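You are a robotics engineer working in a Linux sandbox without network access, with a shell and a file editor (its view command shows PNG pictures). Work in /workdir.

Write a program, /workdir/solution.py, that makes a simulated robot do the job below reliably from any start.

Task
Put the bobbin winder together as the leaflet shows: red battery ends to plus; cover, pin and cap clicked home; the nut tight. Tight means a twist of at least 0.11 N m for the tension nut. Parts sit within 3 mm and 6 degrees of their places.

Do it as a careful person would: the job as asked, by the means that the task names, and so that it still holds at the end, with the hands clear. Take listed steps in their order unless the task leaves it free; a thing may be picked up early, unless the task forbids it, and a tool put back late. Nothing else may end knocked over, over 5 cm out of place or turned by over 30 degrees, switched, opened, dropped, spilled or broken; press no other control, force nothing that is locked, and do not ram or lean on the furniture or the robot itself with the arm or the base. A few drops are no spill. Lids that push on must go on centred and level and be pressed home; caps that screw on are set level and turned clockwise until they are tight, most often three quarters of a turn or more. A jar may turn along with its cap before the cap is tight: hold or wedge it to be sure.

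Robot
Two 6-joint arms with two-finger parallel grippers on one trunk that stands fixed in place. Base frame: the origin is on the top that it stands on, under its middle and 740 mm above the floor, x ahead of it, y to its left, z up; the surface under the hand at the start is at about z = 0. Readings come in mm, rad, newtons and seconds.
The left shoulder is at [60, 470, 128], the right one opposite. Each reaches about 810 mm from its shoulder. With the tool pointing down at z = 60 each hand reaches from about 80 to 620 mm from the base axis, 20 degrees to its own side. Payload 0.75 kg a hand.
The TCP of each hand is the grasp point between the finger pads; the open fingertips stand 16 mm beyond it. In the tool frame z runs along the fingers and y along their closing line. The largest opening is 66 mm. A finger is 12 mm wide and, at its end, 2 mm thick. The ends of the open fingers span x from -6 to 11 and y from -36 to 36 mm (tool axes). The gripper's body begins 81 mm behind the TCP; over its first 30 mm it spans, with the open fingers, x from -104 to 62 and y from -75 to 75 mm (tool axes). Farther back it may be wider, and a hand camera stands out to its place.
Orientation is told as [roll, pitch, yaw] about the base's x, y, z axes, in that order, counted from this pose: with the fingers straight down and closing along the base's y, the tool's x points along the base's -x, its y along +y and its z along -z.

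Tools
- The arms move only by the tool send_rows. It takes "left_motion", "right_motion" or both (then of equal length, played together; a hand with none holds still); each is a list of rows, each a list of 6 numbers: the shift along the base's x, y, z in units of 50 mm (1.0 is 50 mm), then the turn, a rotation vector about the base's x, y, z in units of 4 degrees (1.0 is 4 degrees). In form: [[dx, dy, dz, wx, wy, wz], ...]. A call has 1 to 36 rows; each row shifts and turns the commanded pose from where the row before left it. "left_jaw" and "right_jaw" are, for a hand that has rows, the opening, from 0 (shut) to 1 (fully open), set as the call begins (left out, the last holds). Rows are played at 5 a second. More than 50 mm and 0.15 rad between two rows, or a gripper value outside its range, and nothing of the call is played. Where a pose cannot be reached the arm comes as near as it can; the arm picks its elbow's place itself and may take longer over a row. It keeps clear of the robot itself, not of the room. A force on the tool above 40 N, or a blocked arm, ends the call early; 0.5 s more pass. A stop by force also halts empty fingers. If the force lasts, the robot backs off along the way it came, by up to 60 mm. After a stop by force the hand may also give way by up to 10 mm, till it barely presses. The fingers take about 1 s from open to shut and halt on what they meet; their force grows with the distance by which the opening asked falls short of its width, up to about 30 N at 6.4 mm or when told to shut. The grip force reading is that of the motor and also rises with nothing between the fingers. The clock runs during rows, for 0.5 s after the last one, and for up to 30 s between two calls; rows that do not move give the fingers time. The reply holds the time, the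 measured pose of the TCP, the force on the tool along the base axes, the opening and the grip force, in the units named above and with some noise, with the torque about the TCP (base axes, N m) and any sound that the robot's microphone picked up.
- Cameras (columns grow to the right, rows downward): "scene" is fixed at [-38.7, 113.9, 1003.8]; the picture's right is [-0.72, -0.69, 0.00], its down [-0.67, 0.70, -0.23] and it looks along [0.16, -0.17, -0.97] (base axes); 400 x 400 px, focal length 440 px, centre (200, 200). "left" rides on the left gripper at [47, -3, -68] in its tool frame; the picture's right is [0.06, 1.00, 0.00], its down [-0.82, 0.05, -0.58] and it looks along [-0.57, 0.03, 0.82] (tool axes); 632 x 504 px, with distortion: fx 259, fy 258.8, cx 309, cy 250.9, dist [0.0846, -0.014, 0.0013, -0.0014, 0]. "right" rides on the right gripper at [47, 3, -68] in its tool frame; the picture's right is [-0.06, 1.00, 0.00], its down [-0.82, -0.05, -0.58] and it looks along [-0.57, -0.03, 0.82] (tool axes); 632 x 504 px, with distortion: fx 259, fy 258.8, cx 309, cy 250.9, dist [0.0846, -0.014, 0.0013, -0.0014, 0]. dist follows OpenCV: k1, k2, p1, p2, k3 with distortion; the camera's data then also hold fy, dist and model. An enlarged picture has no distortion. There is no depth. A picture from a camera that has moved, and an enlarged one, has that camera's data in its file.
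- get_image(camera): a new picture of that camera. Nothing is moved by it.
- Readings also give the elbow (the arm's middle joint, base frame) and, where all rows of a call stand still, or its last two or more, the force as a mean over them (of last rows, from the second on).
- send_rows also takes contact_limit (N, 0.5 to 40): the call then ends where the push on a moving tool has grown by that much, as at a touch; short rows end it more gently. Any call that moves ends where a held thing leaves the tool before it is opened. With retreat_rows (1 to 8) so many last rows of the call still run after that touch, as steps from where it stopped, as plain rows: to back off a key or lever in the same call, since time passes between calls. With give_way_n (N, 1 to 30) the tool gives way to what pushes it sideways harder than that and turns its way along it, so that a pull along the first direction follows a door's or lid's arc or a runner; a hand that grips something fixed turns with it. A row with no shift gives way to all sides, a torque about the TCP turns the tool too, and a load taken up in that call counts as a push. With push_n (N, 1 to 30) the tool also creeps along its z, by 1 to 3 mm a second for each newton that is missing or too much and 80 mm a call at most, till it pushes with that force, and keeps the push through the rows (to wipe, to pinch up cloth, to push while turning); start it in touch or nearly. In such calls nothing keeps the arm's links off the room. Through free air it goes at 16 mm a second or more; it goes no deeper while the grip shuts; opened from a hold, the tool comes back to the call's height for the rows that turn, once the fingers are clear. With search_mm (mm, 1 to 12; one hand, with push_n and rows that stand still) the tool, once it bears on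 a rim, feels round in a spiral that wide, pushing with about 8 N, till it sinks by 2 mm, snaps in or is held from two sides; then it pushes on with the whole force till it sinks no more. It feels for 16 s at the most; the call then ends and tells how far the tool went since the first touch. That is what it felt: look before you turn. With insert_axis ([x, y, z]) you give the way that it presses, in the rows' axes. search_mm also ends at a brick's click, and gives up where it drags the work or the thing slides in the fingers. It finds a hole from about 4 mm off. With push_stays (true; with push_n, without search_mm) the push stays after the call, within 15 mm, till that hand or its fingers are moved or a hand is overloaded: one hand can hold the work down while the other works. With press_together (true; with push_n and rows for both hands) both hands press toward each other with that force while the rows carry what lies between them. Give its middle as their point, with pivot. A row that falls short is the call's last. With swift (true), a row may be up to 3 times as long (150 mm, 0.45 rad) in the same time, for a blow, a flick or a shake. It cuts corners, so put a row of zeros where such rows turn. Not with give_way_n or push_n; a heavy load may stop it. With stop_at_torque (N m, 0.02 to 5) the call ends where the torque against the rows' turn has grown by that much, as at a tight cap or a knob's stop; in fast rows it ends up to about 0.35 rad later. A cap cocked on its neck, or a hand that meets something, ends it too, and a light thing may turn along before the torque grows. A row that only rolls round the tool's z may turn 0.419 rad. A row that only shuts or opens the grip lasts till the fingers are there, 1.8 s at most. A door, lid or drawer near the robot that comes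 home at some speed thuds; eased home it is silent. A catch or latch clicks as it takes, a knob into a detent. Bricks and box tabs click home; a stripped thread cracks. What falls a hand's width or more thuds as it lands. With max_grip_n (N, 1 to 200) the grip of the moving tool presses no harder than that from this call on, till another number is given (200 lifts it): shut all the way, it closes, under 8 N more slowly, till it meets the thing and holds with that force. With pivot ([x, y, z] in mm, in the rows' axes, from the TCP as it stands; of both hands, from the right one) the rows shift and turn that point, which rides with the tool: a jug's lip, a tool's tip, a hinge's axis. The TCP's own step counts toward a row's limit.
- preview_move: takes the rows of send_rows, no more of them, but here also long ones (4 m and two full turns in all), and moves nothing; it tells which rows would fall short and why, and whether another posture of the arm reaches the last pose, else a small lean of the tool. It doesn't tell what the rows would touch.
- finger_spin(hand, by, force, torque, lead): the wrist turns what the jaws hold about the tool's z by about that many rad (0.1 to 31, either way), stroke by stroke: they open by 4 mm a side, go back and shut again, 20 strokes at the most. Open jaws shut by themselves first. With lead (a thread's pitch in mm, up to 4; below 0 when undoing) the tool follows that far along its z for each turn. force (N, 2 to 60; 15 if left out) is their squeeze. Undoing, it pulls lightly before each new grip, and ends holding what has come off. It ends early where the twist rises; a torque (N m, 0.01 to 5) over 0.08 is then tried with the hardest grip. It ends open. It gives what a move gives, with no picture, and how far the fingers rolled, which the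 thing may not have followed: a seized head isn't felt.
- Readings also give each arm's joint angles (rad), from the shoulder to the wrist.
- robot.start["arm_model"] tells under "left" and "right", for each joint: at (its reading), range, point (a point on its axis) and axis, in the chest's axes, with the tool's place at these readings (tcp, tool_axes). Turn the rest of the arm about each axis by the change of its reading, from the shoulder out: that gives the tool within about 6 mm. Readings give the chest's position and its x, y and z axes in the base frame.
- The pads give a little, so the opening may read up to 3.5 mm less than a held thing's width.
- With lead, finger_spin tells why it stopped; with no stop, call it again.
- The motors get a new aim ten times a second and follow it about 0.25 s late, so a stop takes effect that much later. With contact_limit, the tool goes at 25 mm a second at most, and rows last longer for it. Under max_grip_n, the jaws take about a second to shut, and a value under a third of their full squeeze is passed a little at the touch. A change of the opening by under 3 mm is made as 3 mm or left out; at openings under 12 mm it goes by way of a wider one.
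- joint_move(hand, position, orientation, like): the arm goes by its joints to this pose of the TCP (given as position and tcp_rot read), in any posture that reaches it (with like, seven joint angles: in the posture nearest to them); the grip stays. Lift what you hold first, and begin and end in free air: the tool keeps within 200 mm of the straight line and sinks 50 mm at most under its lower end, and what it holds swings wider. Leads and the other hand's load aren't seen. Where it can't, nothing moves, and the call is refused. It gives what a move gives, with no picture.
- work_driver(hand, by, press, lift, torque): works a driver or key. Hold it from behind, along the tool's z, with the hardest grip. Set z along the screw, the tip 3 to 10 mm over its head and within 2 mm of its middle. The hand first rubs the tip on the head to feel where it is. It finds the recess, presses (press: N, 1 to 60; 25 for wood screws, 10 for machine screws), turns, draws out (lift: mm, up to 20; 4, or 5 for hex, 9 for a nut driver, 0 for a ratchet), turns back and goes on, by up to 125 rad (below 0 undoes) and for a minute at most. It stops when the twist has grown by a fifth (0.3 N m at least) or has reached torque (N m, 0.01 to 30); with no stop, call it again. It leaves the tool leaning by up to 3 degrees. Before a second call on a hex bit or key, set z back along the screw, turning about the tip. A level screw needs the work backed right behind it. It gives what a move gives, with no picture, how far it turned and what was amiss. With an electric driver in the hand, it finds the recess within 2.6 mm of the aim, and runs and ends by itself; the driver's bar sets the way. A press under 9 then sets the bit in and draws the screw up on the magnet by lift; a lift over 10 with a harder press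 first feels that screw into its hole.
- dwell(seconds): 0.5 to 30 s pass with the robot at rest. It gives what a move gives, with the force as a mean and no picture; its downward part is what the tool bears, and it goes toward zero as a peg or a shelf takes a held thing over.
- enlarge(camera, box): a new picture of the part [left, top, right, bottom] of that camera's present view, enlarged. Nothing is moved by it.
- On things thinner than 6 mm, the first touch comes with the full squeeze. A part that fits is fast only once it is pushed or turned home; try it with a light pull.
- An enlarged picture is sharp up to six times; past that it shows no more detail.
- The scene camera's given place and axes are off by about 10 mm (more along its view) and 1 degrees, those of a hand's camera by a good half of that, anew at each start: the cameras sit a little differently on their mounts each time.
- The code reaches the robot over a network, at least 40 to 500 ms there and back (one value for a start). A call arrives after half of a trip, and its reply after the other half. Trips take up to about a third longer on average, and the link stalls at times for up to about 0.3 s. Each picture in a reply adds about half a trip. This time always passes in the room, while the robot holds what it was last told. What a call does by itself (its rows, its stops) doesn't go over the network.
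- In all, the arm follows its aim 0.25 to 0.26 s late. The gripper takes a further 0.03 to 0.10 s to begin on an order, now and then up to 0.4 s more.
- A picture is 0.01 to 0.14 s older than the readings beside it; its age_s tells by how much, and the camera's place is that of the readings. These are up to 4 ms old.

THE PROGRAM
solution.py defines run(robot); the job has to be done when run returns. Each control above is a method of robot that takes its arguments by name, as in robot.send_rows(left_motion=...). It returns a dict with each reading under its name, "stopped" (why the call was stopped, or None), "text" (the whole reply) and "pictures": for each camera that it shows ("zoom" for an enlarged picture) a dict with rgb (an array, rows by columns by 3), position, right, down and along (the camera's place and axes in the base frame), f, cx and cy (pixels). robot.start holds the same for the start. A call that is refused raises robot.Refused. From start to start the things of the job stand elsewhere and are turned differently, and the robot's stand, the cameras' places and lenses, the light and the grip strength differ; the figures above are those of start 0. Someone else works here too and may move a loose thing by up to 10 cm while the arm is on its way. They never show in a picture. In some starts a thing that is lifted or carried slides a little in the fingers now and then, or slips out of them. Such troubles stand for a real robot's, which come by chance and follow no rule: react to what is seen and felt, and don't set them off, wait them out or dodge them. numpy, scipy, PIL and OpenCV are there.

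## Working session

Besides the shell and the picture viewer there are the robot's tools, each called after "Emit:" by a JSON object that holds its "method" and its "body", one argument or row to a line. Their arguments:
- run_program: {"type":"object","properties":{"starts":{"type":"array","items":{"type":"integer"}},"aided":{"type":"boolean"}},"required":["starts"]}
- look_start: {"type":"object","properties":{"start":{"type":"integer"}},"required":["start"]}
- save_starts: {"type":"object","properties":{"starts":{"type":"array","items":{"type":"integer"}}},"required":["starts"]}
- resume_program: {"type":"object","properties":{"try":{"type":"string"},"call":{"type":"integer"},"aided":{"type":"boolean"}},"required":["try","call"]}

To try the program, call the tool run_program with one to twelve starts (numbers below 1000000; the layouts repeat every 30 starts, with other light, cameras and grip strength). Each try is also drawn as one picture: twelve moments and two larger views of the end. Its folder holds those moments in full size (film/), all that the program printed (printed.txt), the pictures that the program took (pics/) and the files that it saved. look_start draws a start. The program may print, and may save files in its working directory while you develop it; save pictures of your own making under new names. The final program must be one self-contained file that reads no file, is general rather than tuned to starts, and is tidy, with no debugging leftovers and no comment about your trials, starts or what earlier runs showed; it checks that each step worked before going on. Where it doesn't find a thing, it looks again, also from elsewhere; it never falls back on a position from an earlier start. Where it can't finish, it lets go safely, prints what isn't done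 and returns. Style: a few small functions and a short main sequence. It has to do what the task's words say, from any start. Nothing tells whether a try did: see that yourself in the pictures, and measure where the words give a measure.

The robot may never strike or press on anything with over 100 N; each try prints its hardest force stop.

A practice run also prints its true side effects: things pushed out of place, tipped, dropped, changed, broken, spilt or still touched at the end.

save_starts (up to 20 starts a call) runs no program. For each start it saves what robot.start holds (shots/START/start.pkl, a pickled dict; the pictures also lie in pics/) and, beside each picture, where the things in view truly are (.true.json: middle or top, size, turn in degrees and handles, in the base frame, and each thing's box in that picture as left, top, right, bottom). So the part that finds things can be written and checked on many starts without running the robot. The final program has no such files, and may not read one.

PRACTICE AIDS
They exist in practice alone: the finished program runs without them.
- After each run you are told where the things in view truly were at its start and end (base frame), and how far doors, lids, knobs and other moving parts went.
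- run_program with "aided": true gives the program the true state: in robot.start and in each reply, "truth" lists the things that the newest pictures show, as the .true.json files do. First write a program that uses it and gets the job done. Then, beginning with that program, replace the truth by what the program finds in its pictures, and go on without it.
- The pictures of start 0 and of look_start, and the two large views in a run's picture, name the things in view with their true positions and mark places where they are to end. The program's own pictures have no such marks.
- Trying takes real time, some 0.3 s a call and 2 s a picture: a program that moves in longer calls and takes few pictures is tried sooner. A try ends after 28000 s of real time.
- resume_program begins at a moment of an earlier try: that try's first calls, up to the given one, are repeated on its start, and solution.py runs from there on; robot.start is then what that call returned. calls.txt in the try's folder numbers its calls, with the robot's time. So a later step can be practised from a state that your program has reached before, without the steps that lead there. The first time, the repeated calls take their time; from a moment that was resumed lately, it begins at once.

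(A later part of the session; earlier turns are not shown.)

```bash
cd /workdir; cat src/0*.py src/10_geometry.py src/20_things.py
```

```text
"""Puts the bobbin winder together.

The left arm does the fitting; the right arm passes it the parts that lie out of its reach.
Things are found and measured by fitting the outlines of convex models to the hand cameras'
pictures. Lengths are in mm and angles in rad, and poses are 4 x 4 matrices in the base frame.
"""
import itertools
from collections import namedtuple
from functools import cached_property, lru_cache

import cv2
import numpy as np
from numpy.linalg import inv, norm
from scipy.optimize import least_squares
from scipy.spatial import ConvexHull
from scipy.spatial.transform import Rotation

DEG = np.pi / 180


class Setback(Exception):
    """A step did not work out."""


# ---------------------------------------------------------------- geometry

def shift(x=0, y=0, z=0):
    pose = np.eye(4)
    pose[:3, 3] = x, y, z
    return pose


def turn(x=0, y=0, z=0):
    pose = np.eye(4)
    pose[:3, :3] = cv2.Rodrigues(np.array([x, y, z], float))[0]
    return pose


def twist(six):
    """The pose made of a shift and a rotation vector."""
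    return shift(*six[:3]) @ turn(*six[3:])


def change(start, end):
    """The shift and the rotation vector that lead from one pose to another."""
    spin = Rotation.from_matrix(end[:3, :3] @ start[:3, :3].T).as_rotvec()
    return np.r_[end[:3, 3] - start[:3, 3], spin]


def apply(pose, points):
    return np.asarray(points) @ pose[:3, :3].T + pose[:3, 3]


def yaw_of(pose):
    return np.arctan2(pose[1, 0], pose[0, 0])


def unit(vectors):
    return vectors / (norm(vectors, axis=-1, keepdims=True) + 1e-12)


def distance(points, point):
    ways = points - point
    return np.sqrt(np.einsum("ij,ij->i", ways, ways))


def grid(*axes):
    return np.stack(np.meshgrid(*axes, indexing="ij"), -1).reshape(-1, len(axes))


def span(reach, step):
    return np.arange(-(reach // step), reach // step + 1) * step


def square(reach, step):
    return grid(span(reach, step), span(reach, step), [0.0])


def levelled(pose, height=0):
    return shift(*pose[:2, 3], height) @ turn(z=yaw_of(pose))


class Piece:
    """A convex piece of one colour; with no colour it only hides things and stands in the way."""

    def __init__(self, colour, corners):
        self.colour, self.corners = colour, np.array(corners, float)
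        hull = ConvexHull(self.corners)
        self.planes, self.triangles = hull.equations, hull.simplices
        self.walls = np.unique(hull.equations.round(6), axis=0)
        self.middle = self.corners.mean(0)
        self.radius = norm(self.corners - self.middle, axis=1).max()
        face, k = np.nonzero(hull.neighbors > np.arange(len(hull.simplices))[:, None])
        self.edge_faces = np.c_[face, hull.neighbors[face, k]]
        self.edge_ends = np.c_[hull.simplices[face, (k + 1) % 3], hull.simplices[face, (k + 2) % 3]]

    def moved(self, pose):
        return Piece(self.colour, apply(pose, self.corners))

    def gap(self, points):
        return (points @ self.walls[:, :3].T + self.walls[:, 3]).max(1)

    def hit(self, eye, points):
        """Where the rays from eye (0) to points (1) enter the piece; infinite where they miss."""
        entry, rays = np.full(len(points), np.inf), points - eye
        near = norm(np.cross(rays, self.middle - eye), axis=1) < self.radius * norm(rays, axis=1)
        if near.any():
            slope = rays[near] @ self.walls[:, :3].T + 1e-12
            cross = -(self.walls[:, :3] @ eye + self.walls[:, 3]) / slope
            first = np.where(slope < 0, cross, 0).max(1)
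            entry[near] = np.where(first < np.where(slope > 0, cross, np.inf).min(1), first, np.inf)
        return entry

    @cached_property
    def cloud(self):
        """Points spread over the surface."""
        step, points = np.clip(self.radius / 18, 2, 9), []
        for a, b, c in self.corners[self.triangles]:
            n = int(max(norm(a - b), norm(b - c), norm(c - a)) / step * 1.5) + 2
            u = grid(*[np.linspace(0, 1, n)] * 2)
            points.append(a + u[u.sum(1) < 1.001] @ np.array([b - a, c - a]))
        points = np.vstack(points)
        return points[np.unique(np.round(points / step), axis=0, return_index=True)[1]]


def lathe(colour, profile, x=0, y=0):
    """A round piece with a profile of (radius, height) points."""
    around = np.arange(32) * np.pi / 16
    return Piece(colour, [(x + r * np.cos(a), y + r * np.sin(a), z) for r, z in profile for a in around])


def drum(colour, radius, bottom, top, x=0, y=0, bevel=0):
    profile = [(radius - bevel, bottom), (radius, bottom + bevel), (radius, top - bevel), (radius - bevel, top)]
    return lathe(colour, sorted(set(profile)), x, y)


def box(colour, middle, size, bevel=0):
    rounding = unit(grid(*[(0, 1)] * 3)[1:])
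    return Piece(colour, [np.add(middle, side * (np.divide(size, 2) - bevel + bevel * way))
                          for side in grid(*[(-1, 1)] * 3) for way in rounding])


# ---------------------------------------------------------------- the things and their places

DECK, TRAY_FLOOR = 36, 8
SOCKET, STUD, SPINDLE = (-80, 10), (-5, -34), (75, -34)
DOWN = turn(y=np.pi)


def bore(radius, z, colour="black"):
    return drum(colour, radius, z, z + 0.02)


def body_model():
    model = [box("white", (0, 0, DECK / 2), (240, 140, DECK), 4),
             drum("teal", 11, DECK, 50, *SOCKET), drum("teal", 10, DECK, 46, *STUD), drum("teal", 9, DECK, 46, *SPINDLE),
             lathe("metal", [(3, 46), (3, 82.5), (2, 84)], *STUD), lathe("metal", [(3, 46), (3, 60.5), (2, 62)], *SPINDLE)]
    model += [box("black", (40 + x, 36 + y, DECK + 3.5), (5.8, 2.9, 7)) for x in (-47, -8.8, 8.8, 47) for y in (-9.15, 9.15)]
    model += [box("metal", (40 + x, 36, DECK + 6), (4, 14, 12)) for x in (-55.8, 0, 55.8)]
    for x in (0, -55.8):
        model += [box("black", (x + 54.6, 16.1, DECK), (8.1, 3.5, 0.1)),
                  box("black", (x + 80.7, 13.8, DECK), (7.8, 2.7, 0.1)), box("black", (x + 80.7, 13.8, DECK), (2.7, 7.8, 0.1))]
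    return model


def tray_model():
    model = [box(None, (0, 0, 3.95), (279, 259, 7.9)), drum("wood", 10.5, TRAY_FLOOR, 25, 100, 90)]
    for side in (-1, 1):
        model += [box("wood", (0, side * 128, 10), (280, 4, 4)), box("wood", (0, side * 130, 4), (280, 0.1, 8)),
                  box("wood", (side * 138, 0, 10), (4, 260, 4)), box("wood", (side * 140, 0, 4), (0.1, 260, 8))]
        model += [box("wood", (-90, y + side * 9, 9.5), (30, 4.8, 3)) for y in (-35, -90)]
    model += [drum("wood", 2.5, TRAY_FLOOR, 14, x, 25) for x in (0, 50)]
    model += [drum(None, 8, TRAY_FLOOR, 14, x, y) for x, y in ((-100, 90), (-35, 90), (-100, 25), (-50, 25), (100, 25))]
    return model + [drum(None, 3, 14, 22, x, y) for x, y in ((-100, 90), (-35, 90), (-100, 25), (-50, 25), (100, 25))]


def leaflet_model():
    sheet = [(x, y + back, z) for x in (-210, 210) for y, z in ((-96, 0), (52, 265)) for back in (0, 2)]
    return [Piece("white", sheet), Piece(None, [(x, y, z) for x in (-190, 190) for y, z in ((-85, 0), (94, 0), (45, 235))])]


class Thing:
    """Something on the table. Its frame has the origin in the middle of its underside.

    A part is gripped across its width at the height bite, the fingertips going depth beyond that.
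    """

    def __init__(self, name, model, width=0, bite=0, depth=0, symmetry="round", squeeze=25):
        self.name, self.model, self.symmetry = name, model, symmetry
        self.width, self.bite, self.depth, self.squeeze = width, bite, depth, squeeze
        self.corners = np.vstack([piece.corners for piece in model])
        self.height = self.corners[:, 2].max()
        self.pose = self.seat = None
        self.missed = []

    @cached_property
    def cloud(self):
        return np.vstack([piece.cloud for piece in self.model])

    def width_in(self, hold):
        """The width between the fingers; a battery may also be held by its ends."""
        return np.ptp(self.corners[:, 0]) + 1 if self.symmetry == "roll" and abs(hold[0, 1]) > 0.7 else self.width


def make_things():
    along_x = shift(z=7) @ turn(y=np.pi / 2)
    battery = [drum("black", 7, -25, 8).moved(along_x), drum("red", 7, 8, 24).moved(along_x)]
    disc = [lathe("metal", [(11.3, 0), (12.65, 2), (11.3, 4)]), bore(11.3, 4, "metal"), bore(4.1, 4.02, "metal")]
    spool = [drum("white", 19, 0, 2.3), drum("red", 17.8, 2.3, 53.7), drum("white", 19, 53.7, 56), bore(5.2, 56)]
    things = [
        Thing("body", body_model(), symmetry=None), Thing("tray", tray_model(), symmetry=None),
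        Thing("leaflet", leaflet_model(), symmetry=None),
        Thing("first battery", battery, 14, 7, 3.5, "roll"), Thing("second battery", battery, 14, 7, 3.5, "roll"),
        Thing("cover", [box("teal", (0, 0, 9.5), (123, 28.6, 19), 0.5)], 28.6, 13, 7, "half"),
        Thing("pin", [drum("metal", 3.7, 0, 98, bevel=1.4)], 7.4, 80, 10),
        Thing("rest", [drum("yellow", 23, 0, 7, bevel=0.8), bore(5.3, 7, "metal")], 46, 3.5, 5),
        Thing("spool", spool, 37, 46, 10),
        Thing("cap", [drum("teal", 20, 0, 4, bevel=0.6), drum("teal", 8.7, 4, 16, bevel=0.6), bore(4.1, 16)], 17.4, 11, 5),
        Thing("first disc", disc, 25, 2, 4), Thing("second disc", disc, 25, 2, 4),
        Thing("spring", [drum("metal", 5.8, 0, 14, bevel=0.4), bore(4.4, 14, "metal")], 11.6, 8, 5, squeeze=15),
        Thing("nut", [drum("black", 13.1, 5, 15, bevel=0.5), drum(None, 9.5, 0, 5), bore(3.9, 15, "metal")], 26.6, 10, 5),
        Thing("bobbin", [drum("blue", 12.7, 0, 1), drum(None, 6, 1, 10), drum("blue", 12.7, 10, 11), bore(3.8, 11)], 25.2, 5.5, 7)]
    return {thing.name: thing for thing in things}


TRAY_PLACES = {"first battery": (-90, -35, 8), "second battery": (-90, -90, 8), "cover": (50, -65, 8),
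               "pin": (100, 90, 8), "rest": (-35, 90, 15), "cap": (-100, 90, 15), "first disc": (-100, 25, 16),
               "second disc": (-50, 25, 16), "spring": (0, 25, 8), "nut": (50, 25, 8), "bobbin": (100, 25, 14)}

# In the leaflet's order: the part's place on the body, and how far above it the part first meets its seat.
SEATS = {"first battery": ((12, 36, DECK), 12), "second battery": ((68, 36, DECK), 12), "cover": ((40, 36, DECK), 14),
         "pin": ((*SOCKET, DECK), 14), "rest": ((*SOCKET, 50), 84), "spool": ((*SOCKET, 57), 77), "cap": ((*SOCKET, 118), 16),
         "first disc": ((*STUD, 46), 38), "second disc": ((*STUD, 50), 34), "spring": ((*STUD, 54), 30),
         "nut": ((*STUD, 68), 16), "bobbin": ((*SPINDLE, 46), 16)}cat: 'src/0*.py': No such file or directory
```

```bash
cd /workdir; cat src/30_vision.py src/40_arm.py
```

```text
# ---------------------------------------------------------------- fitting models to pictures

# Weights on log red, green and blue that tell a colour from what lies behind it; metal may be lighter or darker.
TINTS = {"teal": (-1, 0.5, 0.5), "yellow": (0.5, 0.5, -1), "red": (1, -0.5, -0.5), "blue": (-1, 0, 1),
         "wood": (1, 0, -1), "grey": (0.7, -1.4, 0.7), "black": (-0.2, -0.2, -0.2), "white": (0.6, 0, 0), "metal": (0, 0, 0)}


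class View:
    """A picture with its lens; eye is the camera's pose, and screens are the (model, pose) that may hide things."""

    def __init__(self, picture):
        self.rgb = cv2.GaussianBlur(np.asarray(picture["rgb"], np.float32), (0, 0), 0.6)
        self.size = np.array(self.rgb.shape[1::-1])
        self.focal = np.array([picture["f"], picture.get("fy", picture["f"])])
        self.centre = np.array([picture["cx"], picture["cy"]]) - 0.5
        self.distortion = picture.get("dist", [0] * 5)
        self.eye, self.screens = np.eye(4), []

    def project(self, points):
        local = (points - self.eye[:3, 3]) @ self.eye[:3, :3]
        x, y = np.moveaxis(np.clip(local[..., :2] / np.maximum(local[..., 2:], 1e-3), -1.6, 1.6), -1, 0)
        k1, k2, p1, p2, k3 = self.distortion
        r = x * x + y * y
        radial = 1 + r * (k1 + r * (k2 + r * k3))
        bent = [x * radial + 2 * p1 * x * y + p2 * (r + 2 * x * x), y * radial + 2 * p2 * x * y + p1 * (r + 2 * y * y)]
        return np.stack(bent, -1) * self.focal + self.centre

    def inside(self, pixels):
        return ((pixels > 3) & (pixels < self.size - 4)).all(-1)

    def sample(self, pixels):
        return cv2.remap(self.rgb, pixels.astype(np.float32), None, cv2.INTER_LINEAR, borderMode=cv2.BORDER_REPLICATE)

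    def scale(self, point):
        """Pixels to the mm at that point."""
        return self.focal[0] / norm(point - self.eye[:3, 3])

    def shows(self, points):
        shown = self.inside(self.project(points))
        for model, pose in self.screens:
            back = inv(pose)
            eye, local = apply(back, self.eye[:3, 3]), apply(back, points)
            for piece in model:
                shown &= piece.hit(eye, local) > 1 - 0.7 / norm(local - eye, axis=1)
        return shown


def silhouette(piece, eye, step):
    """Points along the outline of a piece, step rad apart as seen from eye, with their outward normals."""
    facing = piece.planes[:, :3] @ eye + piece.planes[:, 3] > 0
    rim = facing[piece.edge_faces[:, 0]] != facing[piece.edge_faces[:, 1]]
    if not rim.any():
        return np.zeros((0, 3)), np.zeros((0, 3))
    a, b = piece.corners[piece.edge_ends[rim].T]
    normals = np.cross(unit(a - eye), unit(b - eye))
    along = np.r_[0, np.cumsum(norm(normals, axis=1))]
    normals = unit(normals) * np.sign(((a - piece.middle) * normals).sum(1))[:, None]
    count = int(np.clip(along[-1] / step, 10, 300))
    at = (np.arange(count) + 0.5) / count * along[-1]
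    k = np.searchsorted(along, at) - 1
    return a[k] + (b - a)[k] * ((at - along[k]) / np.diff(along)[k])[:, None], normals[k]


def outline(view, model, pose, step=4):
    """Rows of point, normal (both in the model's frame) and tint along those outlines that the model leaves open."""
    eye, rows = apply(inv(pose), view.eye[:3, 3]), []
    for index, piece in enumerate(model):
        if piece.colour:
            points, normals = silhouette(piece, eye, step / view.focal[0])
            rows.append(np.c_[points, normals, np.tile([*TINTS[piece.colour], index], (len(points), 1))])
    rows = np.vstack(rows)
    beside, shown = rows[:, :3] + 0.3 * rows[:, 3:6], np.ones(len(rows), bool)
    colours = np.array([piece.colour for piece in model])[rows[:, 9].astype(int)]
    for index, piece in enumerate(model):
        limit = np.where((colours == piece.colour) & (colours != "metal"), 1e9, 1 - 0.5 / norm(beside - eye, axis=1))
        shown &= (piece.hit(eye, beside) > limit) | (rows[:, 9] == index)
    return rows[shown, :9]


def across(view, rows, pose):
    """The outline's pixels and the outward directions there."""
    points, normals = apply(pose, rows[:, :3]), rows[:, 3:6] @ pose[:3, :3].T
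    pixels = view.project(points)
    tangent = view.project(points + 0.05 * unit(np.cross(normals, points - view.eye[:3, 3]))) - pixels
    out = unit(tangent[:, ::-1] * (-1, 1))
    return pixels, out * np.sign(((view.project(points + 0.05 * normals) - pixels) * out).sum(1))[:, None]


def contrast(inner, outer, tints):
    """How well pairs of colours fit the inside and the outside of an outline."""
    step = np.log((inner + 12) / (outer + 12))
    return np.where(tints.any(-1), (step * tints).sum(-1), 0.6 * np.abs(step.mean(-1)))


def find_edges(view, model, pose, reach):
    """For points of the outline: the best edge within reach pixels, its direction and its weight."""
    rows = outline(view, model, pose)
    rows = rows[view.shows(apply(pose, rows[:, :3] + 0.3 * rows[:, 3:6]))]
    if not len(rows):
        return None
    pixels, out = across(view, rows, pose)
    offsets = span(reach + 2, 0.5)
    colours = view.sample(pixels[:, None] + out[:, None] * offsets[:, None])
    slope, offsets = norm(colours[:, :-4] - colours[:, 4:], axis=2), offsets[3:-3]
    score = np.minimum(contrast(colours[:, 1:-5], colours[:, 5:-1], rows[:, None, 6:]), 0.25)
    score *= (slope[:, 1:-1] >= slope[:, :-2]) & (slope[:, 1:-1] > slope[:, 2:])
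    score *= np.exp(-0.5 * (offsets / reach) ** 2)
    k, best = np.arange(len(rows)), score.argmax(1)
    a, b, c = (slope[k, best + i] for i in range(3))
    found = offsets[best] + np.clip(0.25 * (a - c) / np.minimum(a - 2 * b + c, -1e-6), -0.5, 0.5)
    return rows[:, :3], pixels + out * found[:, None], out, np.clip((score[k, best] - 0.02) / 0.08, 0, 1)


def fit(views, model, guess, doubt, reaches=(10, 6, 4, 2, 2)):
    """Pulls the model onto the edges; doubt is how far guess may be off along and about the model's axes.

    Returns the pose, the share of the outline that lies on edges, and the fit's information matrix.
    """
    move, prior = np.zeros(6), np.diag(np.array(doubt, float) ** -2)
    for reach in reaches:
        found = [(view, *edges) for view in views if (edges := find_edges(view, model, guess @ twist(move), reach))]
        if sum(len(edges[1]) for edges in found) < 8:
            return guess, 0, prior

        def misses(six):
            pose = guess @ twist(six)
            return np.concatenate([((view.project(apply(pose, points)) - pixels) * out).sum(1)
                                   for view, points, pixels, out, _ in found])

        weights = np.concatenate([edges[4] for edges in found])
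        for tight in 0.5 * 0.6 ** np.arange(4):
            miss = misses(move)
            slopes = np.stack([(misses(move + d) - miss) / 1e-4 for d in np.eye(6) * 1e-4], 1)
            trust = weights / (1 + (miss / (reach * tight + 0.4)) ** 2) ** 2
            information = slopes.T @ (slopes * trust[:, None]) + prior
            move = move - np.linalg.solve(information, slopes.T @ (trust * miss) + prior @ move)
    return guess @ twist(move), (weights * (np.abs(misses(move)) < 1.2)).mean(), information


def sweep(view, model, pose, shifts, gap, count=60):
    """Scores the model's outline, with colours taken gap mm to either side, at each shift from pose."""
    rows = outline(view, model, pose, max(2, min(12, 2 * view.scale(pose[:3, 3]))))
    rows = rows[np.linspace(0, len(rows) - 1, min(count, len(rows))).astype(int)]
    points, out = apply(pose, rows[:, :3]), across(view, rows, pose)[1] * max(1.2, gap * view.scale(pose[:3, 3]))
    pixels = view.project(points + shifts[:, None])
    score = contrast(view.sample(pixels - out), view.sample(pixels + out), rows[:, 6:])
    return (np.clip(score, -0.2, 0.25) * view.inside(pixels)).mean(1)


def candidates(view, model, poses, shifts, count):
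    """The likeliest poses among those given, each moved by any of a grid of shifts."""
    step, found = shifts[1, 1] - shifts[0, 1], []
    for pose in poses:
        scores = sweep(view, model, pose, shifts, 0.7 * step)
        for _ in range(max(2, count // len(poses))):
            best = scores.argmax()
            found.append((scores[best], shift(*shifts[best]) @ pose))
            scores[norm(shifts - shifts[best], axis=1) < max(8, 3 * step)] = -1
    return [pose for _, pose in sorted(found, key=lambda pair: -pair[0])[:count]]


def best_fit(views, model, guesses, doubt, reaches):
    return max((fit(views, model, guess, doubt, reaches) for guess in guesses), key=lambda result: result[1])


def told_camera(picture):
    pose = shift(*picture["position"])
    pose[:3, :3] = Rotation.from_matrix(np.c_[picture["right"], picture["down"], picture["along"]]).as_matrix()
    return pose


class Camera:
    """The fixed camera, and what the hands' cameras share with it."""

    held = None

    def __init__(self, robot, name):
        self.robot, self.name = robot, name
        self.plain = View(robot.start["pictures"][name])
        self.plain.eye = told_camera(robot.start["pictures"][name])

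    def shoot(self, points):
        """A new picture, enlarged around these points if there are any."""
        if points is None:
            return self.robot.get_image(camera=self.name)["pictures"][self.name]
        pixels, size = self.plain.project(points), self.plain.size
        part = max((np.ptp(pixels, axis=0) / size).max(), self.plain.scale(points.mean(0)) / 4.5)
        half = size * np.clip(part, 1 / 6, 1) / 2
        middle = np.clip((pixels.min(0) + pixels.max(0)) / 2, half, size - half)
        corners = np.r_[middle - half, middle + half].round().astype(int).tolist()
        return self.robot.enlarge(camera=self.name, box=corners)["pictures"]["zoom"]

    def sees(self, points):
        return self.plain.inside(self.plain.project(points)).any()

    def picture(self, points=None):
        view = View(self.shoot(points))
        view.eye = self.plain.eye
        return view


# ---------------------------------------------------------------- the arms

UPPER_ARM, FOREARM, HAND = np.array([59.55, 0, 300]), 300, 199.8
PAD_X, TIP_Z, OPEN, ROOM = 2.5, 16, 66, 9
LOWEST, HIGHEST = np.array([-60 * DEG, -1.2, 0.45, -2, 0.2, -3]), np.array([76.6 * DEG, 1.18, 2.95, 2, 2.15, 3])
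SPARE = np.array([0.014, 0.05, 0.17, 0.1, 0.08, 0.1])
STIFFNESS = np.array([100, 120, 300, 45, 70, 40])
# Joint friction: how far the command leads a sliding joint, and a lead under which it only creeps.
LAG, CREEP = np.array([2, 0, 7, 3, 3.5, 1.5]) / 1000, np.array([2.4, 0, 5, 4, 5, 4]) / 1000


def finger_model(width, colour="black", slack=0):
    tip = [(-2.6 - slack, 0.1 - slack, TIP_Z + slack), (7.6 + slack, 0.1 - slack, TIP_Z + slack),
           (-2.6 - slack, 1.6 + slack, TIP_Z + slack), (7.6 + slack, 1.6 + slack, TIP_Z + slack)]
    neck = [(-10.3 - slack, 2 - slack, -10), (12 + slack, 2 - slack, -10), (-8, 15.1 + slack, -10), (11.7 + slack, 15.1 + slack, -10)]
    root = [(-30, 3, -81), (25, 3, -81), (-25, 48, -81), (25, 48, -81)]
    return [Piece(shade, [(x, side * (width / 2 + y), z) for x, y, z in corners])
            for side in (-1, 1) for shade, corners in ((colour, tip + neck), (None, neck + root))]


@lru_cache(None)
def hand_model(width):
    return finger_model(width, None, 0.5) + [box(None, (-21, 0, -115), (166, 150, 68)), box(None, (0, 0, -195), (90, 90, 92))]


class Arm(Camera):
    """An arm with its hand and camera. Joint angles are as read; poses are true ones, by the calibration."""

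    def __init__(self, robot, name):
        super().__init__(robot, name)
        self.side = 1 if name == "left" else -1
        self.shoulder = np.array([60, 470 * self.side, 128])
        self.errors = np.zeros(12)
        self.held = self.grip = None
        self.heard, self.mount, eye = "", np.eye(4), self.plain.eye
        self.read(robot.start)
        self.aim = self.joints
        self.mount = self.told_mount = inv(self.pose) @ eye

    def links(self, q):
        """The poses of the elbow, the wrist and the tool."""
        elbow = shift(*self.shoulder) @ turn(z=q[0]) @ turn(y=q[1]) @ shift(*UPPER_ARM) @ turn(y=q[2])
        wrist = elbow @ shift(z=FOREARM) @ turn(z=q[3]) @ turn(y=q[4]) @ turn(z=q[5])
        return elbow, wrist, wrist @ shift(z=HAND)

    def angles(self, tool):
        x, y, z = tool[:3, 3] - HAND * tool[:3, 2] - self.shoulder
        upper, crook = norm(UPPER_ARM), np.arctan2(UPPER_ARM[0], UPPER_ARM[2])
        bend = np.arccos(np.clip((x * x + y * y + z * z - upper ** 2 - FOREARM ** 2) / (2 * upper * FOREARM), -1, 1))
        lean = np.arctan2(np.hypot(x, y), z) - np.arctan2(FOREARM * np.sin(bend), upper + FOREARM * np.cos(bend))
        w = (turn(z=np.arctan2(y, x)) @ turn(y=lean + bend)).T @ tool
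        return np.array([np.arctan2(y, x), lean - crook, bend + crook, np.arctan2(w[1, 2], w[0, 2]),
                         np.arccos(np.clip(w[2, 2], -1, 1)), np.arctan2(w[2, 1], -w[2, 0])])

    def true_pose(self, q):
        return self.links(q + self.errors[:6])[2] @ twist(self.errors[6:])

    def solve(self, pose, spare=0):
        """The joint angles for a pose; None where the arm cannot take it with a share of SPARE left over."""
        q = self.angles(pose @ inv(twist(self.errors[6:]))) - self.errors[:6]
        inward = q * (-self.side, 1, 1, 1, 1, 1)
        return q if ((LOWEST + spare * SPARE < inward) & (inward < HIGHEST - spare * SPARE)).all() else None

    def read(self, reply):
        self.reply = reply
        tool = shift(*reply[self.name + "_position"])
        tool[:3, :3] = Rotation.from_euler("xyz", reply[self.name + "_tcp_rot"]).as_matrix()
        self.joints = self.angles(tool @ DOWN)
        self.width, self.load = reply[self.name + "_width"], reply[self.name + "_force"][2]
        self.torque = -np.dot(reply[self.name + "_wrist_torque"], (tool @ DOWN)[:3, 2])
        self.plain.eye = self.pose @ self.mount
        self.heard += "".join(line for line in reply["text"].splitlines() if line.startswith("heard"))

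    @property
    def pose(self):
        return self.true_pose(self.joints)

    def friction(self, q):
        """The command's offset that bears the arm's weight, and the leads that slide and creep each joint."""
        reach = norm(self.links(q)[1][:2, 3] - self.shoulder[:2])
        band = np.eye(6)[1] * (0.0065 + 2.5e-5 * reach)
        return np.array([0, -4.7e-5 * reach, -0.0065, 0, 0.0005, 0]), LAG + band, CREEP + 0.6 * band

    def leading(self, q, motion):
        weight, lag, _ = self.friction(q)
        return q + weight + lag * np.clip(motion / 0.004, -1, 1)

    def send(self, aims, opening=None, **options):
        """Commands these joint angles, a row each."""
        rows = []
        for a, b in zip([self.aim, *aims], aims):
            step = change(self.links(a)[2], self.links(b)[2])
            count = int(max(norm(step[:3]) / 45, norm(step[3:]) / (0.41 if (a[:5] == b[:5]).all() else 0.14))) + 1
            rows += [(step / count / np.repeat([50, 4 * DEG], 3)).tolist()] * count
        if opening is not None:
            options[self.name + "_jaw"] = float(np.clip(opening / OPEN, 0, 1))
        for first in range(0, len(rows), 36):
            self.read(self.robot.send_rows(**{self.name + "_motion": rows[first:first + 36]}, **options))
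            if self.reply["stopped"] or "short" in self.reply["text"]:
                self.aim = self.joints
                raise Setback(f"the {self.name} arm was stopped")
        self.aim = aims[-1]

    def follow(self, path, opening=None, **options):
        """Takes the joints along a path, the command leading each by its friction."""
        aims = [self.leading(q, (q - before) * len(path)) for before, q in zip([self.joints, *path], path)]
        self.send(aims + aims[-1:], opening, **options)

    def line(self, start, goal, step):
        """The joint path of a straight move, or None."""
        move = change(start, goal)
        count = int(max(norm(move[:3]) / step, norm(move[3:]) / 0.08)) + 1
        path = [self.solve(shift(*start[:3, 3] + part[:3]) @ turn(*part[3:]) @ shift(*-start[:3, 3]) @ start)
                for part in np.linspace(0, move, count + 1)[1:]]
        return None if any(q is None for q in path) else path

    def move(self, goal, step=8, opening=None, **options):
        path = self.line(self.pose, goal, step)
        if path is None:
            raise Setback(f"the {self.name} arm cannot go straight there")
        self.follow(path, opening, **options)

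    def rise(self, height):
        """Goes straight up by that much, or as far as the arm can."""
        for share in 1, 0.8, 0.6, 0.4, 0.2:
            if path := self.line(self.pose, shift(z=share * height) @ self.pose, 5):
                return self.follow(path)

    def rest(self, rows=1, opening=None, **options):
        """Holds still with no push, while the jaws move."""
        self.send([self.joints + self.friction(self.joints)[0]] * rows, opening, **options)

    def settle(self, goal, point, within=0.4):
        """Brings a point of the tool to where it is at goal, sliding joints that are far off and creeping the others."""
        target = self.solve(goal)
        for _ in range(0 if target is None else 8):
            off = change(self.pose @ shift(*point), goal @ shift(*point))
            if norm(off[:2]) < within and abs(off[2]) < 2 and norm(off[3:]) < 0.015:
                break
            miss = target - self.joints
            weight, lag, creep = self.friction(self.joints)
            lead = np.where(np.abs(miss) > 0.004, miss + lag * np.sign(miss), creep * np.clip(miss / 0.001, -1, 1))
            self.send([self.joints + weight + lead] * 5)

    def lower(self, goal, point, stops, free=np.inf, force=7):
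        """Goes down toward goal, pausing at the heights in stops, till something bears the hand; tells if it did.

        Above the height free it steers so that a point of the tool comes straight down.
        """
        height, steer, idle = change(goal, self.pose)[2], np.zeros(2), self.load
        for stop in [stop for stop in stops if stop < height - 0.5]:
            path = self.line(shift(*steer, height) @ goal, shift(*steer, stop) @ goal, 2.01)
            if path is None:
                raise Setback(f"the {self.name} arm cannot go straight down there")
            motion = self.angles(shift(z=stop - 12) @ goal) - self.angles(shift(z=stop) @ goal)
            self.send([self.leading(q, motion) for q in path])
            height, off = stop, change(goal @ shift(*point), self.pose @ shift(*point))
            if stop > free:
                steer, idle = np.clip(steer - 0.7 * off[:2], -2.5, 2.5), self.load
            elif self.load - idle > force:
                return True
        return False

    def press(self, goal, point, force):
        """Pushes straight down above goal, ever harder up to force or till a catch is heard."""
        self.heard = ""
        for push in np.arange(8, force + 1, 4):
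            level = shift(z=change(goal, self.pose)[2] - 0.5) @ goal
            q = self.angles(level @ inv(twist(self.errors[6:]))) - self.errors[:6]
            sink = [(apply(self.true_pose(q) - self.true_pose(q + d), point))[2] / 0.1 for d in np.eye(6) * 1e-4]
            aim = self.leading(q, self.angles(shift(z=-12) @ level) - self.angles(level)) + push * np.array(sink) / STIFFNESS
            self.send(list(np.linspace(self.aim, aim, 4)[1:]) + [aim])
            print("    press", push, change(goal @ shift(*point), self.pose @ shift(*point))[:3], self.reply[self.name + "_force"])
            if self.heard or self.load > force + 2:
                break

    def roll(self, angle, pace=0.4, **options):
        """Turns the last joint alone to that angle, by pace a row; tells if it got there."""
        count = int(abs(angle - self.aim[5]) / pace) + 1
        try:
            self.send([np.r_[self.aim[:5], a] for a in np.linspace(self.aim[5], angle, count + 1)[1:]], **options)
        except Setback:
            return False
        return True

    def feel(self, force, width):
        """Lets the robot press down and, within width, search for the opening that the held part belongs in."""
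        self.rest()
        options = {"search_mm": width, "insert_axis": [0, 0, -1]} if width else {}
        self.read(self.robot.send_rows(**{self.name + "_motion": [[0] * 6] * 10}, push_n=force, **options))
        self.aim = self.joints + self.friction(self.joints)[0]

    def anchor(self):
        """The robot's commanded pose drifts from the one reckoned here; a joint move sets it anew."""
        tool = self.links(self.aim)[2]
        try:
            self.read(self.robot.joint_move(
                hand=self.name, position=tool[:3, 3].tolist(), like=self.reply[self.name + "_joint angles"],
                orientation=Rotation.from_matrix((tool @ DOWN)[:3, :3]).as_euler("xyz").tolist()))
        except self.robot.Refused:
            pass

    def picture(self, points=None):
        picture = self.shoot(points)
        view = View(picture)
        self.joints = view.joints = self.angles(told_camera(picture) @ inv(self.told_mount))
        view.eye = self.pose @ self.mount
        view.screens = [(hand_model(round(self.width))[:4], self.pose)]
        return view
```

```bash
cd /workdir; cat src/50_bench.py src/60_look.py
```

```text
# ---------------------------------------------------------------- what stands where, and ways around it

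RIGHT_WALL = -545
FRAME = [drum(None, 50, 0, 70), drum(None, 28, 70, 600)] + [drum(None, 85, 0, 200, 60, y) for y in (-470, 470)]


class Bench:
    """The two arms and what is known of the things."""

    def __init__(self, robot):
        self.scene, self.left, self.right = Camera(robot, "scene"), Arm(robot, "left"), Arm(robot, "right")
        self.things = make_things()
        self.body, self.tray, self.leaflet = (self.things[name] for name in ("body", "tray", "leaflet"))
        self.parts = [self.things[name] for name in SEATS]
        self.sightings = []
        self.random, self.variety = np.random.default_rng(0), 0

    def standing(self, *but):
        """The things whose place is known and that are in no hand."""
        return [t for t in self.things.values()
                if t.pose is not None and t not in (self.left.held, self.right.held, *but)]

    def cloud(self, *but):
        return np.vstack([piece.cloud for piece in FRAME] + [apply(t.pose, t.cloud) for t in self.standing(*but)])

    def floor(self, points):
        """The height of the flat surface under each point."""
        height = np.zeros(len(points))
        for thing, half, level in (self.tray, (140, 130), TRAY_FLOOR), (self.body, (120, 70), DECK):
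            if thing.pose is not None:
                height[(np.abs(apply(inv(thing.pose), points)[:, :2]) < half).all(1)] = level
        return height

    def put(self, thing, pose):
        """Notes a thing's new pose; the fitted parts go with the body."""
        thing.pose = pose
        for part in self.parts:
            if part.seat is not None and thing is self.body:
                part.pose = None if pose is None else pose @ part.seat

    def lose(self, thing, why):
        """Notes that the thing is not where it was taken to be, and returns the setback to raise."""
        thing.missed.append(thing.pose)
        self.put(thing, None)
        return Setback(f"the {thing.name} {why}")

    def clearance(self, arm, tool, cloud, opening=None):
        """The least gap between the room and the hand with what it holds; given an opening, for the bare hand at work."""
        elbow = arm.links(arm.angles(tool))[0]
        shapes = [(hand_model(round(opening or arm.width)), tool)]
        shapes += [(arm.held.model, tool @ arm.grip)] if arm.held and not opening else []
        back_wall = 590 if self.leaflet.pose is None else self.leaflet.pose[0, 3] + 105
        gap = min(30, 3 * (elbow[1, 3] - RIGHT_WALL - 50))
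        for model, pose in shapes:
            local = apply(inv(pose), cloud[distance(cloud, pose[:3, 3]) < 260])
            for piece in model:
                corners, near = apply(pose, piece.corners), local[distance(local, piece.middle) < piece.radius + 30]
                above_table = corners[piece.corners[:, 2] < (0 if opening else np.inf), 2].min()
                gap = min(gap, above_table, back_wall - corners[:, 0].max(), corners[:, 1].min() - RIGHT_WALL,
                          piece.gap(near).min() if len(near) else 30)
        return gap


def raised(arm, q, height):
    """Joint angles with the hand about so much higher."""
    lifted = arm.solve(shift(z=height) @ arm.true_pose(q))
    return q - np.eye(6)[1] * height / 450 if lifted is None else lifted


def route(bench, arm, goal):
    """A clear joint path from where the arm is to the joint angles goal."""
    cloud, start = bench.cloud(), arm.joints
    rooms = [(tool[:3, 3], min(bench.clearance(arm, tool, cloud), 20) - 4) for tool in map(arm.true_pose, (start, goal))]

    def clear(q):
        tool = arm.true_pose(q)
        return bench.clearance(arm, tool, cloud) > min(18, *[room + 0.15 * norm(tool[:3, 3] - end) for end, room in rooms])

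    def path_by(stops):
        path = []
        for a, b in zip([start, *stops], [*stops, goal]):
            count = int(max(np.abs((b - a) / (0.06, 0.06, 0.07, 0.1, 0.1, 0.12))) + 1)
            path += list(np.linspace(a, b, count + 1)[1:])
        return path if all(clear(q) for q in path[1::2] + path[::2]) else None

    for up, down in (0, 0), (40, 40), (90, 40), (40, 90), (90, 90), (150, 90), (90, 150), (150, 150):
        if path := path_by([raised(arm, q, height) for q, height in ((start, up), (goal, down)) if height]):
            return path
    for _ in range(200):
        up, down = bench.random.uniform(0, 120, 2)
        heading, reach, height = bench.random.uniform((0.2, 280, 160), (1.3, 480, 300))
        over = arm.solve(shift(*arm.shoulder[:2], height) @ turn(z=-arm.side * heading) @ shift(reach)
                         @ turn(z=bench.random.uniform(-2, 2)) @ DOWN)
        if over is not None and (path := path_by([raised(arm, start, up), over, raised(arm, goal, down)])):
            return path
    raise Setback(f"no clear way for the {arm.name} arm")


def travel(bench, arm, pose, opening=None):
    goal = arm.solve(pose)
    if goal is None:
        raise Setback(f"out of the {arm.name} arm's reach")
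    arm.follow(route(bench, arm, goal), opening)
    arm.anchor()


def park(bench, arm):
    pose = shift(330, 400 * arm.side, 210) @ turn(z=-0.3 * arm.side) @ DOWN
    if norm(arm.pose[:3, 3] - pose[:3, 3]) > 40:
        travel(bench, arm, pose)


def park_both(bench):
    for arm in bench.left, bench.right:
        park(bench, arm)


# ---------------------------------------------------------------- measuring what is about where it should be

def snap(bench, camera, thing, around=None):
    """A picture for measuring thing, which knows what may hide it."""
    view = camera.picture(around)
    view.screens += [(FRAME, np.eye(4))] + [(other.model, other.pose) for other in bench.standing(thing)]
    if camera.held not in (None, thing):
        view.screens.append((camera.held.model, camera.pose @ camera.grip))
    return view


def surroundings(thing, pose, margin):
    return np.vstack([apply(pose, thing.corners) + margin * way for way in np.r_[np.eye(3)[:2], -np.eye(3)[:2]]])


def looseness(thing):
    """How far a lying part may be from a guess; the cap and the nut may lean on a rim or a peg."""
    rise, tilt = {"cap": (4, 0.25), "nut": (1, 0.1)}.get(thing.name, (0.8, 0.001))
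    return 3, 3, rise, tilt, tilt, 0.001 if thing.symmetry == "round" else 0.1


def measure(bench, camera, thing, reach=12, enough=0.45):
    """Measures a part that should lie within reach of its noted pose; tells if it is there."""
    reach += 18 * (thing.symmetry == "half")
    view = snap(bench, camera, thing, surroundings(thing, thing.pose, reach))
    guesses = candidates(view, thing.model, [thing.pose], square(reach, 1), 2)
    pose, quality, _ = best_fit([view], thing.model, guesses, looseness(thing), (8, 5, 3, 2))
    if quality > enough:
        thing.pose = pose
    return quality > enough


def measure_held(bench, arm):
    """Measures how the held part sits between the fingers."""
    thing = arm.held
    view = snap(bench, arm, thing, surroundings(thing, arm.pose @ arm.grip, 8))
    tilt = 0.01 if thing.corners.max() < 24 else 0.04
    pose, quality, _ = fit([view], thing.model, arm.pose @ arm.grip, (1.5, 0.3, 1, 0.01, tilt, 0.005), (12, 8, 5, 3, 2))
    if quality > 0.3:
        arm.grip = inv(arm.pose) @ pose
    return quality > 0.3


def measure_body(bench, arm, point):
    """Measures the body, most closely around that point of it; tells if it is where it should be."""
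    body, doubt = bench.body, (4, 4, 1.5, 0.004, 0.004, 0.03)
    views = [snap(bench, arm, body), snap(bench, arm, body, apply(body.pose, point) + grid((-45, 45), (-45, 45), [0]))]
    guesses = candidates(views[0], body.model, [body.pose @ turn(z=a) for a in span(0.06, 0.06)], square(16, 2), 2)
    guess = best_fit(views[:1], body.model, [body.pose, *guesses], doubt, (8, 5, 3))[0]
    pose, quality, _ = fit(views, body.model, guess, doubt, (5, 3, 2, 2))
    if quality > 0.62:
        bench.put(body, pose)
    return quality > 0.62


# ---------------------------------------------------------------- searching

def viewpoint(bench, arm, point, yaw, height):
    """A pose near that height, and that yaw from the arm's heading, from which the camera sees point; or None."""
    cloud, heading = bench.cloud(), np.arctan2(*np.subtract(point[1::-1], arm.shoulder[1::-1]))
    for ahead, turned, lean in sorted(itertools.product((0, 40, -40, 80, 130), (0, 0.4, -0.4), (0, 0.25, 0.5)),
                                      key=lambda o: abs(o[0]) / 100 + abs(o[1]) + 2 * o[2]):
        pose = shift(*point[:2]) @ turn(z=heading + yaw + turned) @ turn(y=-lean) @ shift(15 - ahead, 0, height) @ DOWN
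        if arm.solve(pose, 1) is not None and bench.clearance(arm, pose, cloud, OPEN) > 25:
            return pose
    return None


def lookouts(bench):
    """The cameras to search with in turn: the fixed one, then those of the hands at several places."""
    park_both(bench)
    yield bench.scene
    for arm, spots in ((bench.right, ((200, -170), (150, -100), (380, -300), (330, -30))),
                       (bench.left, ((220, 190), (330, 30), (150, 100), (380, 280)))):
        for spot, yaw in zip(spots, (0, 1.4, -0.8, -0.8) if arm is bench.right else (0, 0.8, -1.4, 0.8)):
            pose = viewpoint(bench, arm, spot, yaw, 180)
            if pose is not None:
                travel(bench, arm, pose, OPEN)
                yield arm
        park(bench, arm)


def search_large(bench, camera, things):
    """Searches a whole picture for the body, the tray or the leaflet; the last two face the robot."""
    view = snap(bench, camera, None)
    for thing in things:
        rough = [box("grey", (0, 0, 6), (280, 260, 12))] if thing is bench.tray else thing.model[:4]
        yaws = range(0, 360, 6) if thing is bench.body else range(-130, -49, 4)
        guesses = candidates(view, rough, [shift(330) @ turn(z=a * DEG) for a in yaws], square(330, 8), 8)
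        reaches = np.maximum(np.array([15, 9, 5, 2]) * view.scale(guesses[0][:3, 3]), (6, 4, 3, 2))
        pose, quality, _ = best_fit([view], thing.model, guesses, (20, 20, 5, 0.02, 0.02, 0.1), reaches)
        if quality > 0.48:
            bench.put(thing, levelled(pose))


def attitudes(thing):
    """The ways in which a loose part may lie on a level floor."""
    if thing.symmetry != "round":
        return [turn(z=a * DEG) for a in (range(0, 180, 6) if thing.symmetry == "half" else range(0, 360, 12))]
    leaning = [turn(z=a * DEG) @ shift(z=7) @ turn(y=20 * DEG) for a in range(0, 360, 60)] if thing.name == "cap" else []
    return [np.eye(4), *leaning]


def plausible(view, thing, pose, cloud):
    """Whether a part may lie at pose: in view, inside no other thing, and with a gleam if it is of metal."""
    around = apply(inv(pose), cloud[distance(cloud, pose[:3, 3]) < norm(thing.corners, axis=1).max()])
    if not view.shows(apply(pose, thing.corners.mean(0)[None])).all() or any((p.gap(around) < -2.5).any() for p in thing.model):
        return False
    inner, outer = (view.sample(view.project(apply(pose, thing.cloud * (k, k, 1)))[None])[0].min(1) for k in (1, 1.8))
    return thing.model[0].colour != "metal" or np.percentile(inner, 90) > 1.15 * np.median(outer)


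def spot_parts(bench, view, things, middle):
    """The pose, the quality of the fit and the thing for what looks like one of the things in a patch of the table."""
    cloud = bench.cloud()
    for thing in things:
        shifts = square(93, 1.5 if thing.width < 13 else 3)
        shifts[:, 2] = bench.floor(middle + shifts)
        guesses = candidates(view, thing.model, [shift(*middle) @ pose for pose in attitudes(thing)], shifts, 12)
        for guess in itertools.islice((guess for guess in guesses if plausible(view, thing, guess, cloud)), 4):
            yield *fit([view], thing.model, guess, looseness(thing), (5, 3, 2))[:2], thing


def search_small(bench, camera, things):
    """Searches the tray's places and then the table, patch by patch, and takes a closer look at the likeliest spots."""
    def confirm(thing, pose):
        thing.pose = pose
        if not (camera.sees(pose[:3, 3]) and measure(bench, camera, thing, 5, 0.55)):
            thing.pose = None

    def promise(pose, quality, thing):
        ways = [norm((pose - missed)[:2, 3]) for missed in [bench.tray.pose, *thing.missed]]
        return quality - max(0, ways[-1] - 150) / 1200 - 0.2 * sum(way < 8 for way in ways[1:])

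    for thing in things:
        if thing.name in TRAY_PLACES:
            confirm(thing, bench.tray.pose @ shift(*TRAY_PLACES[thing.name]))
    things, found = [thing for thing in things if thing.pose is None], []
    for middle in grid(np.arange(20, 600, 180), np.arange(-420, 320, 180), [0]) if things else ():
        if camera.sees(middle + square(50, 50)):
            view = snap(bench, camera, None, middle + grid((-120, 120), (-120, 120), (0, 20)))
            found += spot_parts(bench, view, things, middle)
    for pose, quality, thing in sorted(found, key=lambda entry: -promise(*entry)):
        taken = any(part.pose is not None and norm(part.pose[:2, 3] - pose[:2, 3]) < 15 for part in bench.parts)
        if thing.pose is None and promise(pose, quality, thing) > 0.4 and quality > 0.5 and not taken:
            confirm(thing, pose)


def search(bench, things):
    """Looks with one camera after another for those of the things whose place is not known."""
    def lost():
        return [thing for thing in things if thing.pose is None]

    for camera in lookouts(bench) if lost() else ():
        (search_large if things[0].symmetry is None else search_small)(bench, camera, lost())
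        if not lost():
            break
    park_both(bench)
    if lost():
        raise Setback("not found: " + ", ".join(thing.name for thing in lost()))


# ---------------------------------------------------------------- calibrating

def calibrate_camera(arm):
    """Finds the camera's true place on the hand from the open fingers."""
    fingers = finger_model(arm.width)
    views = [arm.picture(), arm.picture(apply(arm.pose, grid((-20, 20), (-55, 55), (-5, 20))))]
    for view in views:
        view.eye, view.screens = arm.told_mount, []
    shifts = grid(span(14, 1), span(12, 1), span(18, 2))
    guess = shift(*shifts[sweep(views[0], fingers, np.eye(4), shifts, 1).argmax()])
    pose, quality, _ = fit(views, fingers, guess, (3, 3, 4, 0.006, 0.006, 0.006))
    arm.mount = inv(pose) @ arm.told_mount
    return quality > 0.5


def calibrate_joints(bench):
    """Fits the arms' joint errors, and the places of body and tray, to all sightings of these two; returns the misfit."""
    arms, marks = (bench.left, bench.right), list({sighting[2]: 0 for sighting in bench.sightings})
    doubt = np.tile([0.03, 0.02, 0.02, 0.05, 0.04, 0.05, 0.7, 0.7, 0.7, 0.005, 0.005, 0.005], 2)

    def misses(x):
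        for arm, errors in zip(arms, np.split(x[:24] * doubt, 2)):
            arm.errors = errors
        for mark, (a, b, yaw) in zip(marks, x[24:].reshape(-1, 3)):
            mark.pose = shift(a, b) @ turn(z=yaw / 100)
        return np.concatenate([x[:24]] + [weight @ change(np.eye(4), inv(arm.true_pose(q) @ seen) @ mark.pose)
                                          for arm, q, mark, seen, weight in bench.sightings])

    start = np.r_[np.r_[arms[0].errors, arms[1].errors] / doubt,
                  np.ravel([(*mark.pose[:2, 3], yaw_of(mark.pose) * 100) for mark in marks])]
    return np.abs(misses(least_squares(misses, start, loss="soft_l1", f_scale=2, max_nfev=15).x)).max()


def sight(bench, arm, mark):
    """Looks for the body or the tray about where it should be, and calibrates on it if it shows well."""
    view, doubt = snap(bench, arm, mark), (20, 20, 20, 0.1, 0.1, 0.1)
    known = sum(sighting[0] is arm for sighting in bench.sightings) > 1
    poses = [mark.pose @ turn(z=a * DEG) for a in span(3 if known else 12, 3)]
    guesses = candidates(view, mark.model, poses, square(45 if known else 72, 3), 4)
    guess = best_fit([view], mark.model, guesses, doubt, (12, 8, 5, 3))[0]
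    pose, quality, information = fit([view], mark.model, guess, doubt, (4, 2, 2))
    if quality > 0.55:
        spread = inv(information) + np.diag(np.repeat([0.4, 0.002], 3) ** 2)
        bench.sightings.append((arm, view.joints, mark, arm.mount @ inv(view.eye) @ pose, inv(np.linalg.cholesky(spread))))
        calibrate_joints(bench)
    return quality > 0.55


def study(bench, arm, mark, yaws):
    """Calibrates the arm on views of the body or the tray from several sides; returns how many served."""
    served = 0
    for yaw, height in zip(yaws, itertools.cycle((150, 190))):
        pose = viewpoint(bench, arm, mark.pose[:3, 3], yaw, height)
        if pose is not None:
            travel(bench, arm, pose)
            served += sight(bench, arm, mark)
    return served


def calibrate_arms(bench):
    """Tells if the arms' sightings agree; they do not where something was moved meanwhile."""
    left, right, body, tray = bench.left, bench.right, bench.body, bench.tray
    bench.sightings, left.errors, right.errors = [], np.zeros(12), np.zeros(12)
    body.pose = tray.pose = None
    search(bench, [body, tray, bench.leaflet])
    enough = study(bench, left, body, (0, -1.2, 1.2, 2, -2)) > 2 and study(bench, left, tray, (0, 0.8)) > 0
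    park(bench, left)
    enough = enough and study(bench, right, tray, (0, -1.2, 1.2, -0.5, 2, -2)) > 2
    park(bench, right)
    return enough and calibrate_joints(bench) < 8


def calibrate_scene(bench):
    """Corrects the fixed camera's pose by the tray, which the hands have measured."""
    tray = bench.tray
    view = snap(bench, bench.scene, tray, surroundings(tray, tray.pose, 50))
    guesses = candidates(view, tray.model, [tray.pose @ turn(z=a * DEG) for a in span(3, 1.5)], square(60, 2), 3)
    pose, quality, _ = best_fit([view], tray.model, guesses, (20, 20, 15, 0.02, 0.02, 0.05), (8, 5, 3, 2))
    if quality > 0.5:
        bench.scene.plain.eye = tray.pose @ inv(pose) @ view.eye


def survey(bench):
    """Calibrates cameras and arms, and finds everything."""
    for arm in bench.right, bench.left:
        park(bench, arm)
        arm.rest(2, OPEN)
        if not calibrate_camera(arm):
            arm.move(shift(-60, -60 * arm.side) @ arm.pose @ turn(z=0.6))
            calibrate_camera(arm)
    if not any(calibrate_arms(bench) for _ in range(4)):
        raise Setback("the arms could not be calibrated")
    calibrate_scene(bench)
    bench.body.pose = bench.leaflet.pose = None
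    search(bench, [bench.body, bench.leaflet])
    search(bench, bench.parts)
```

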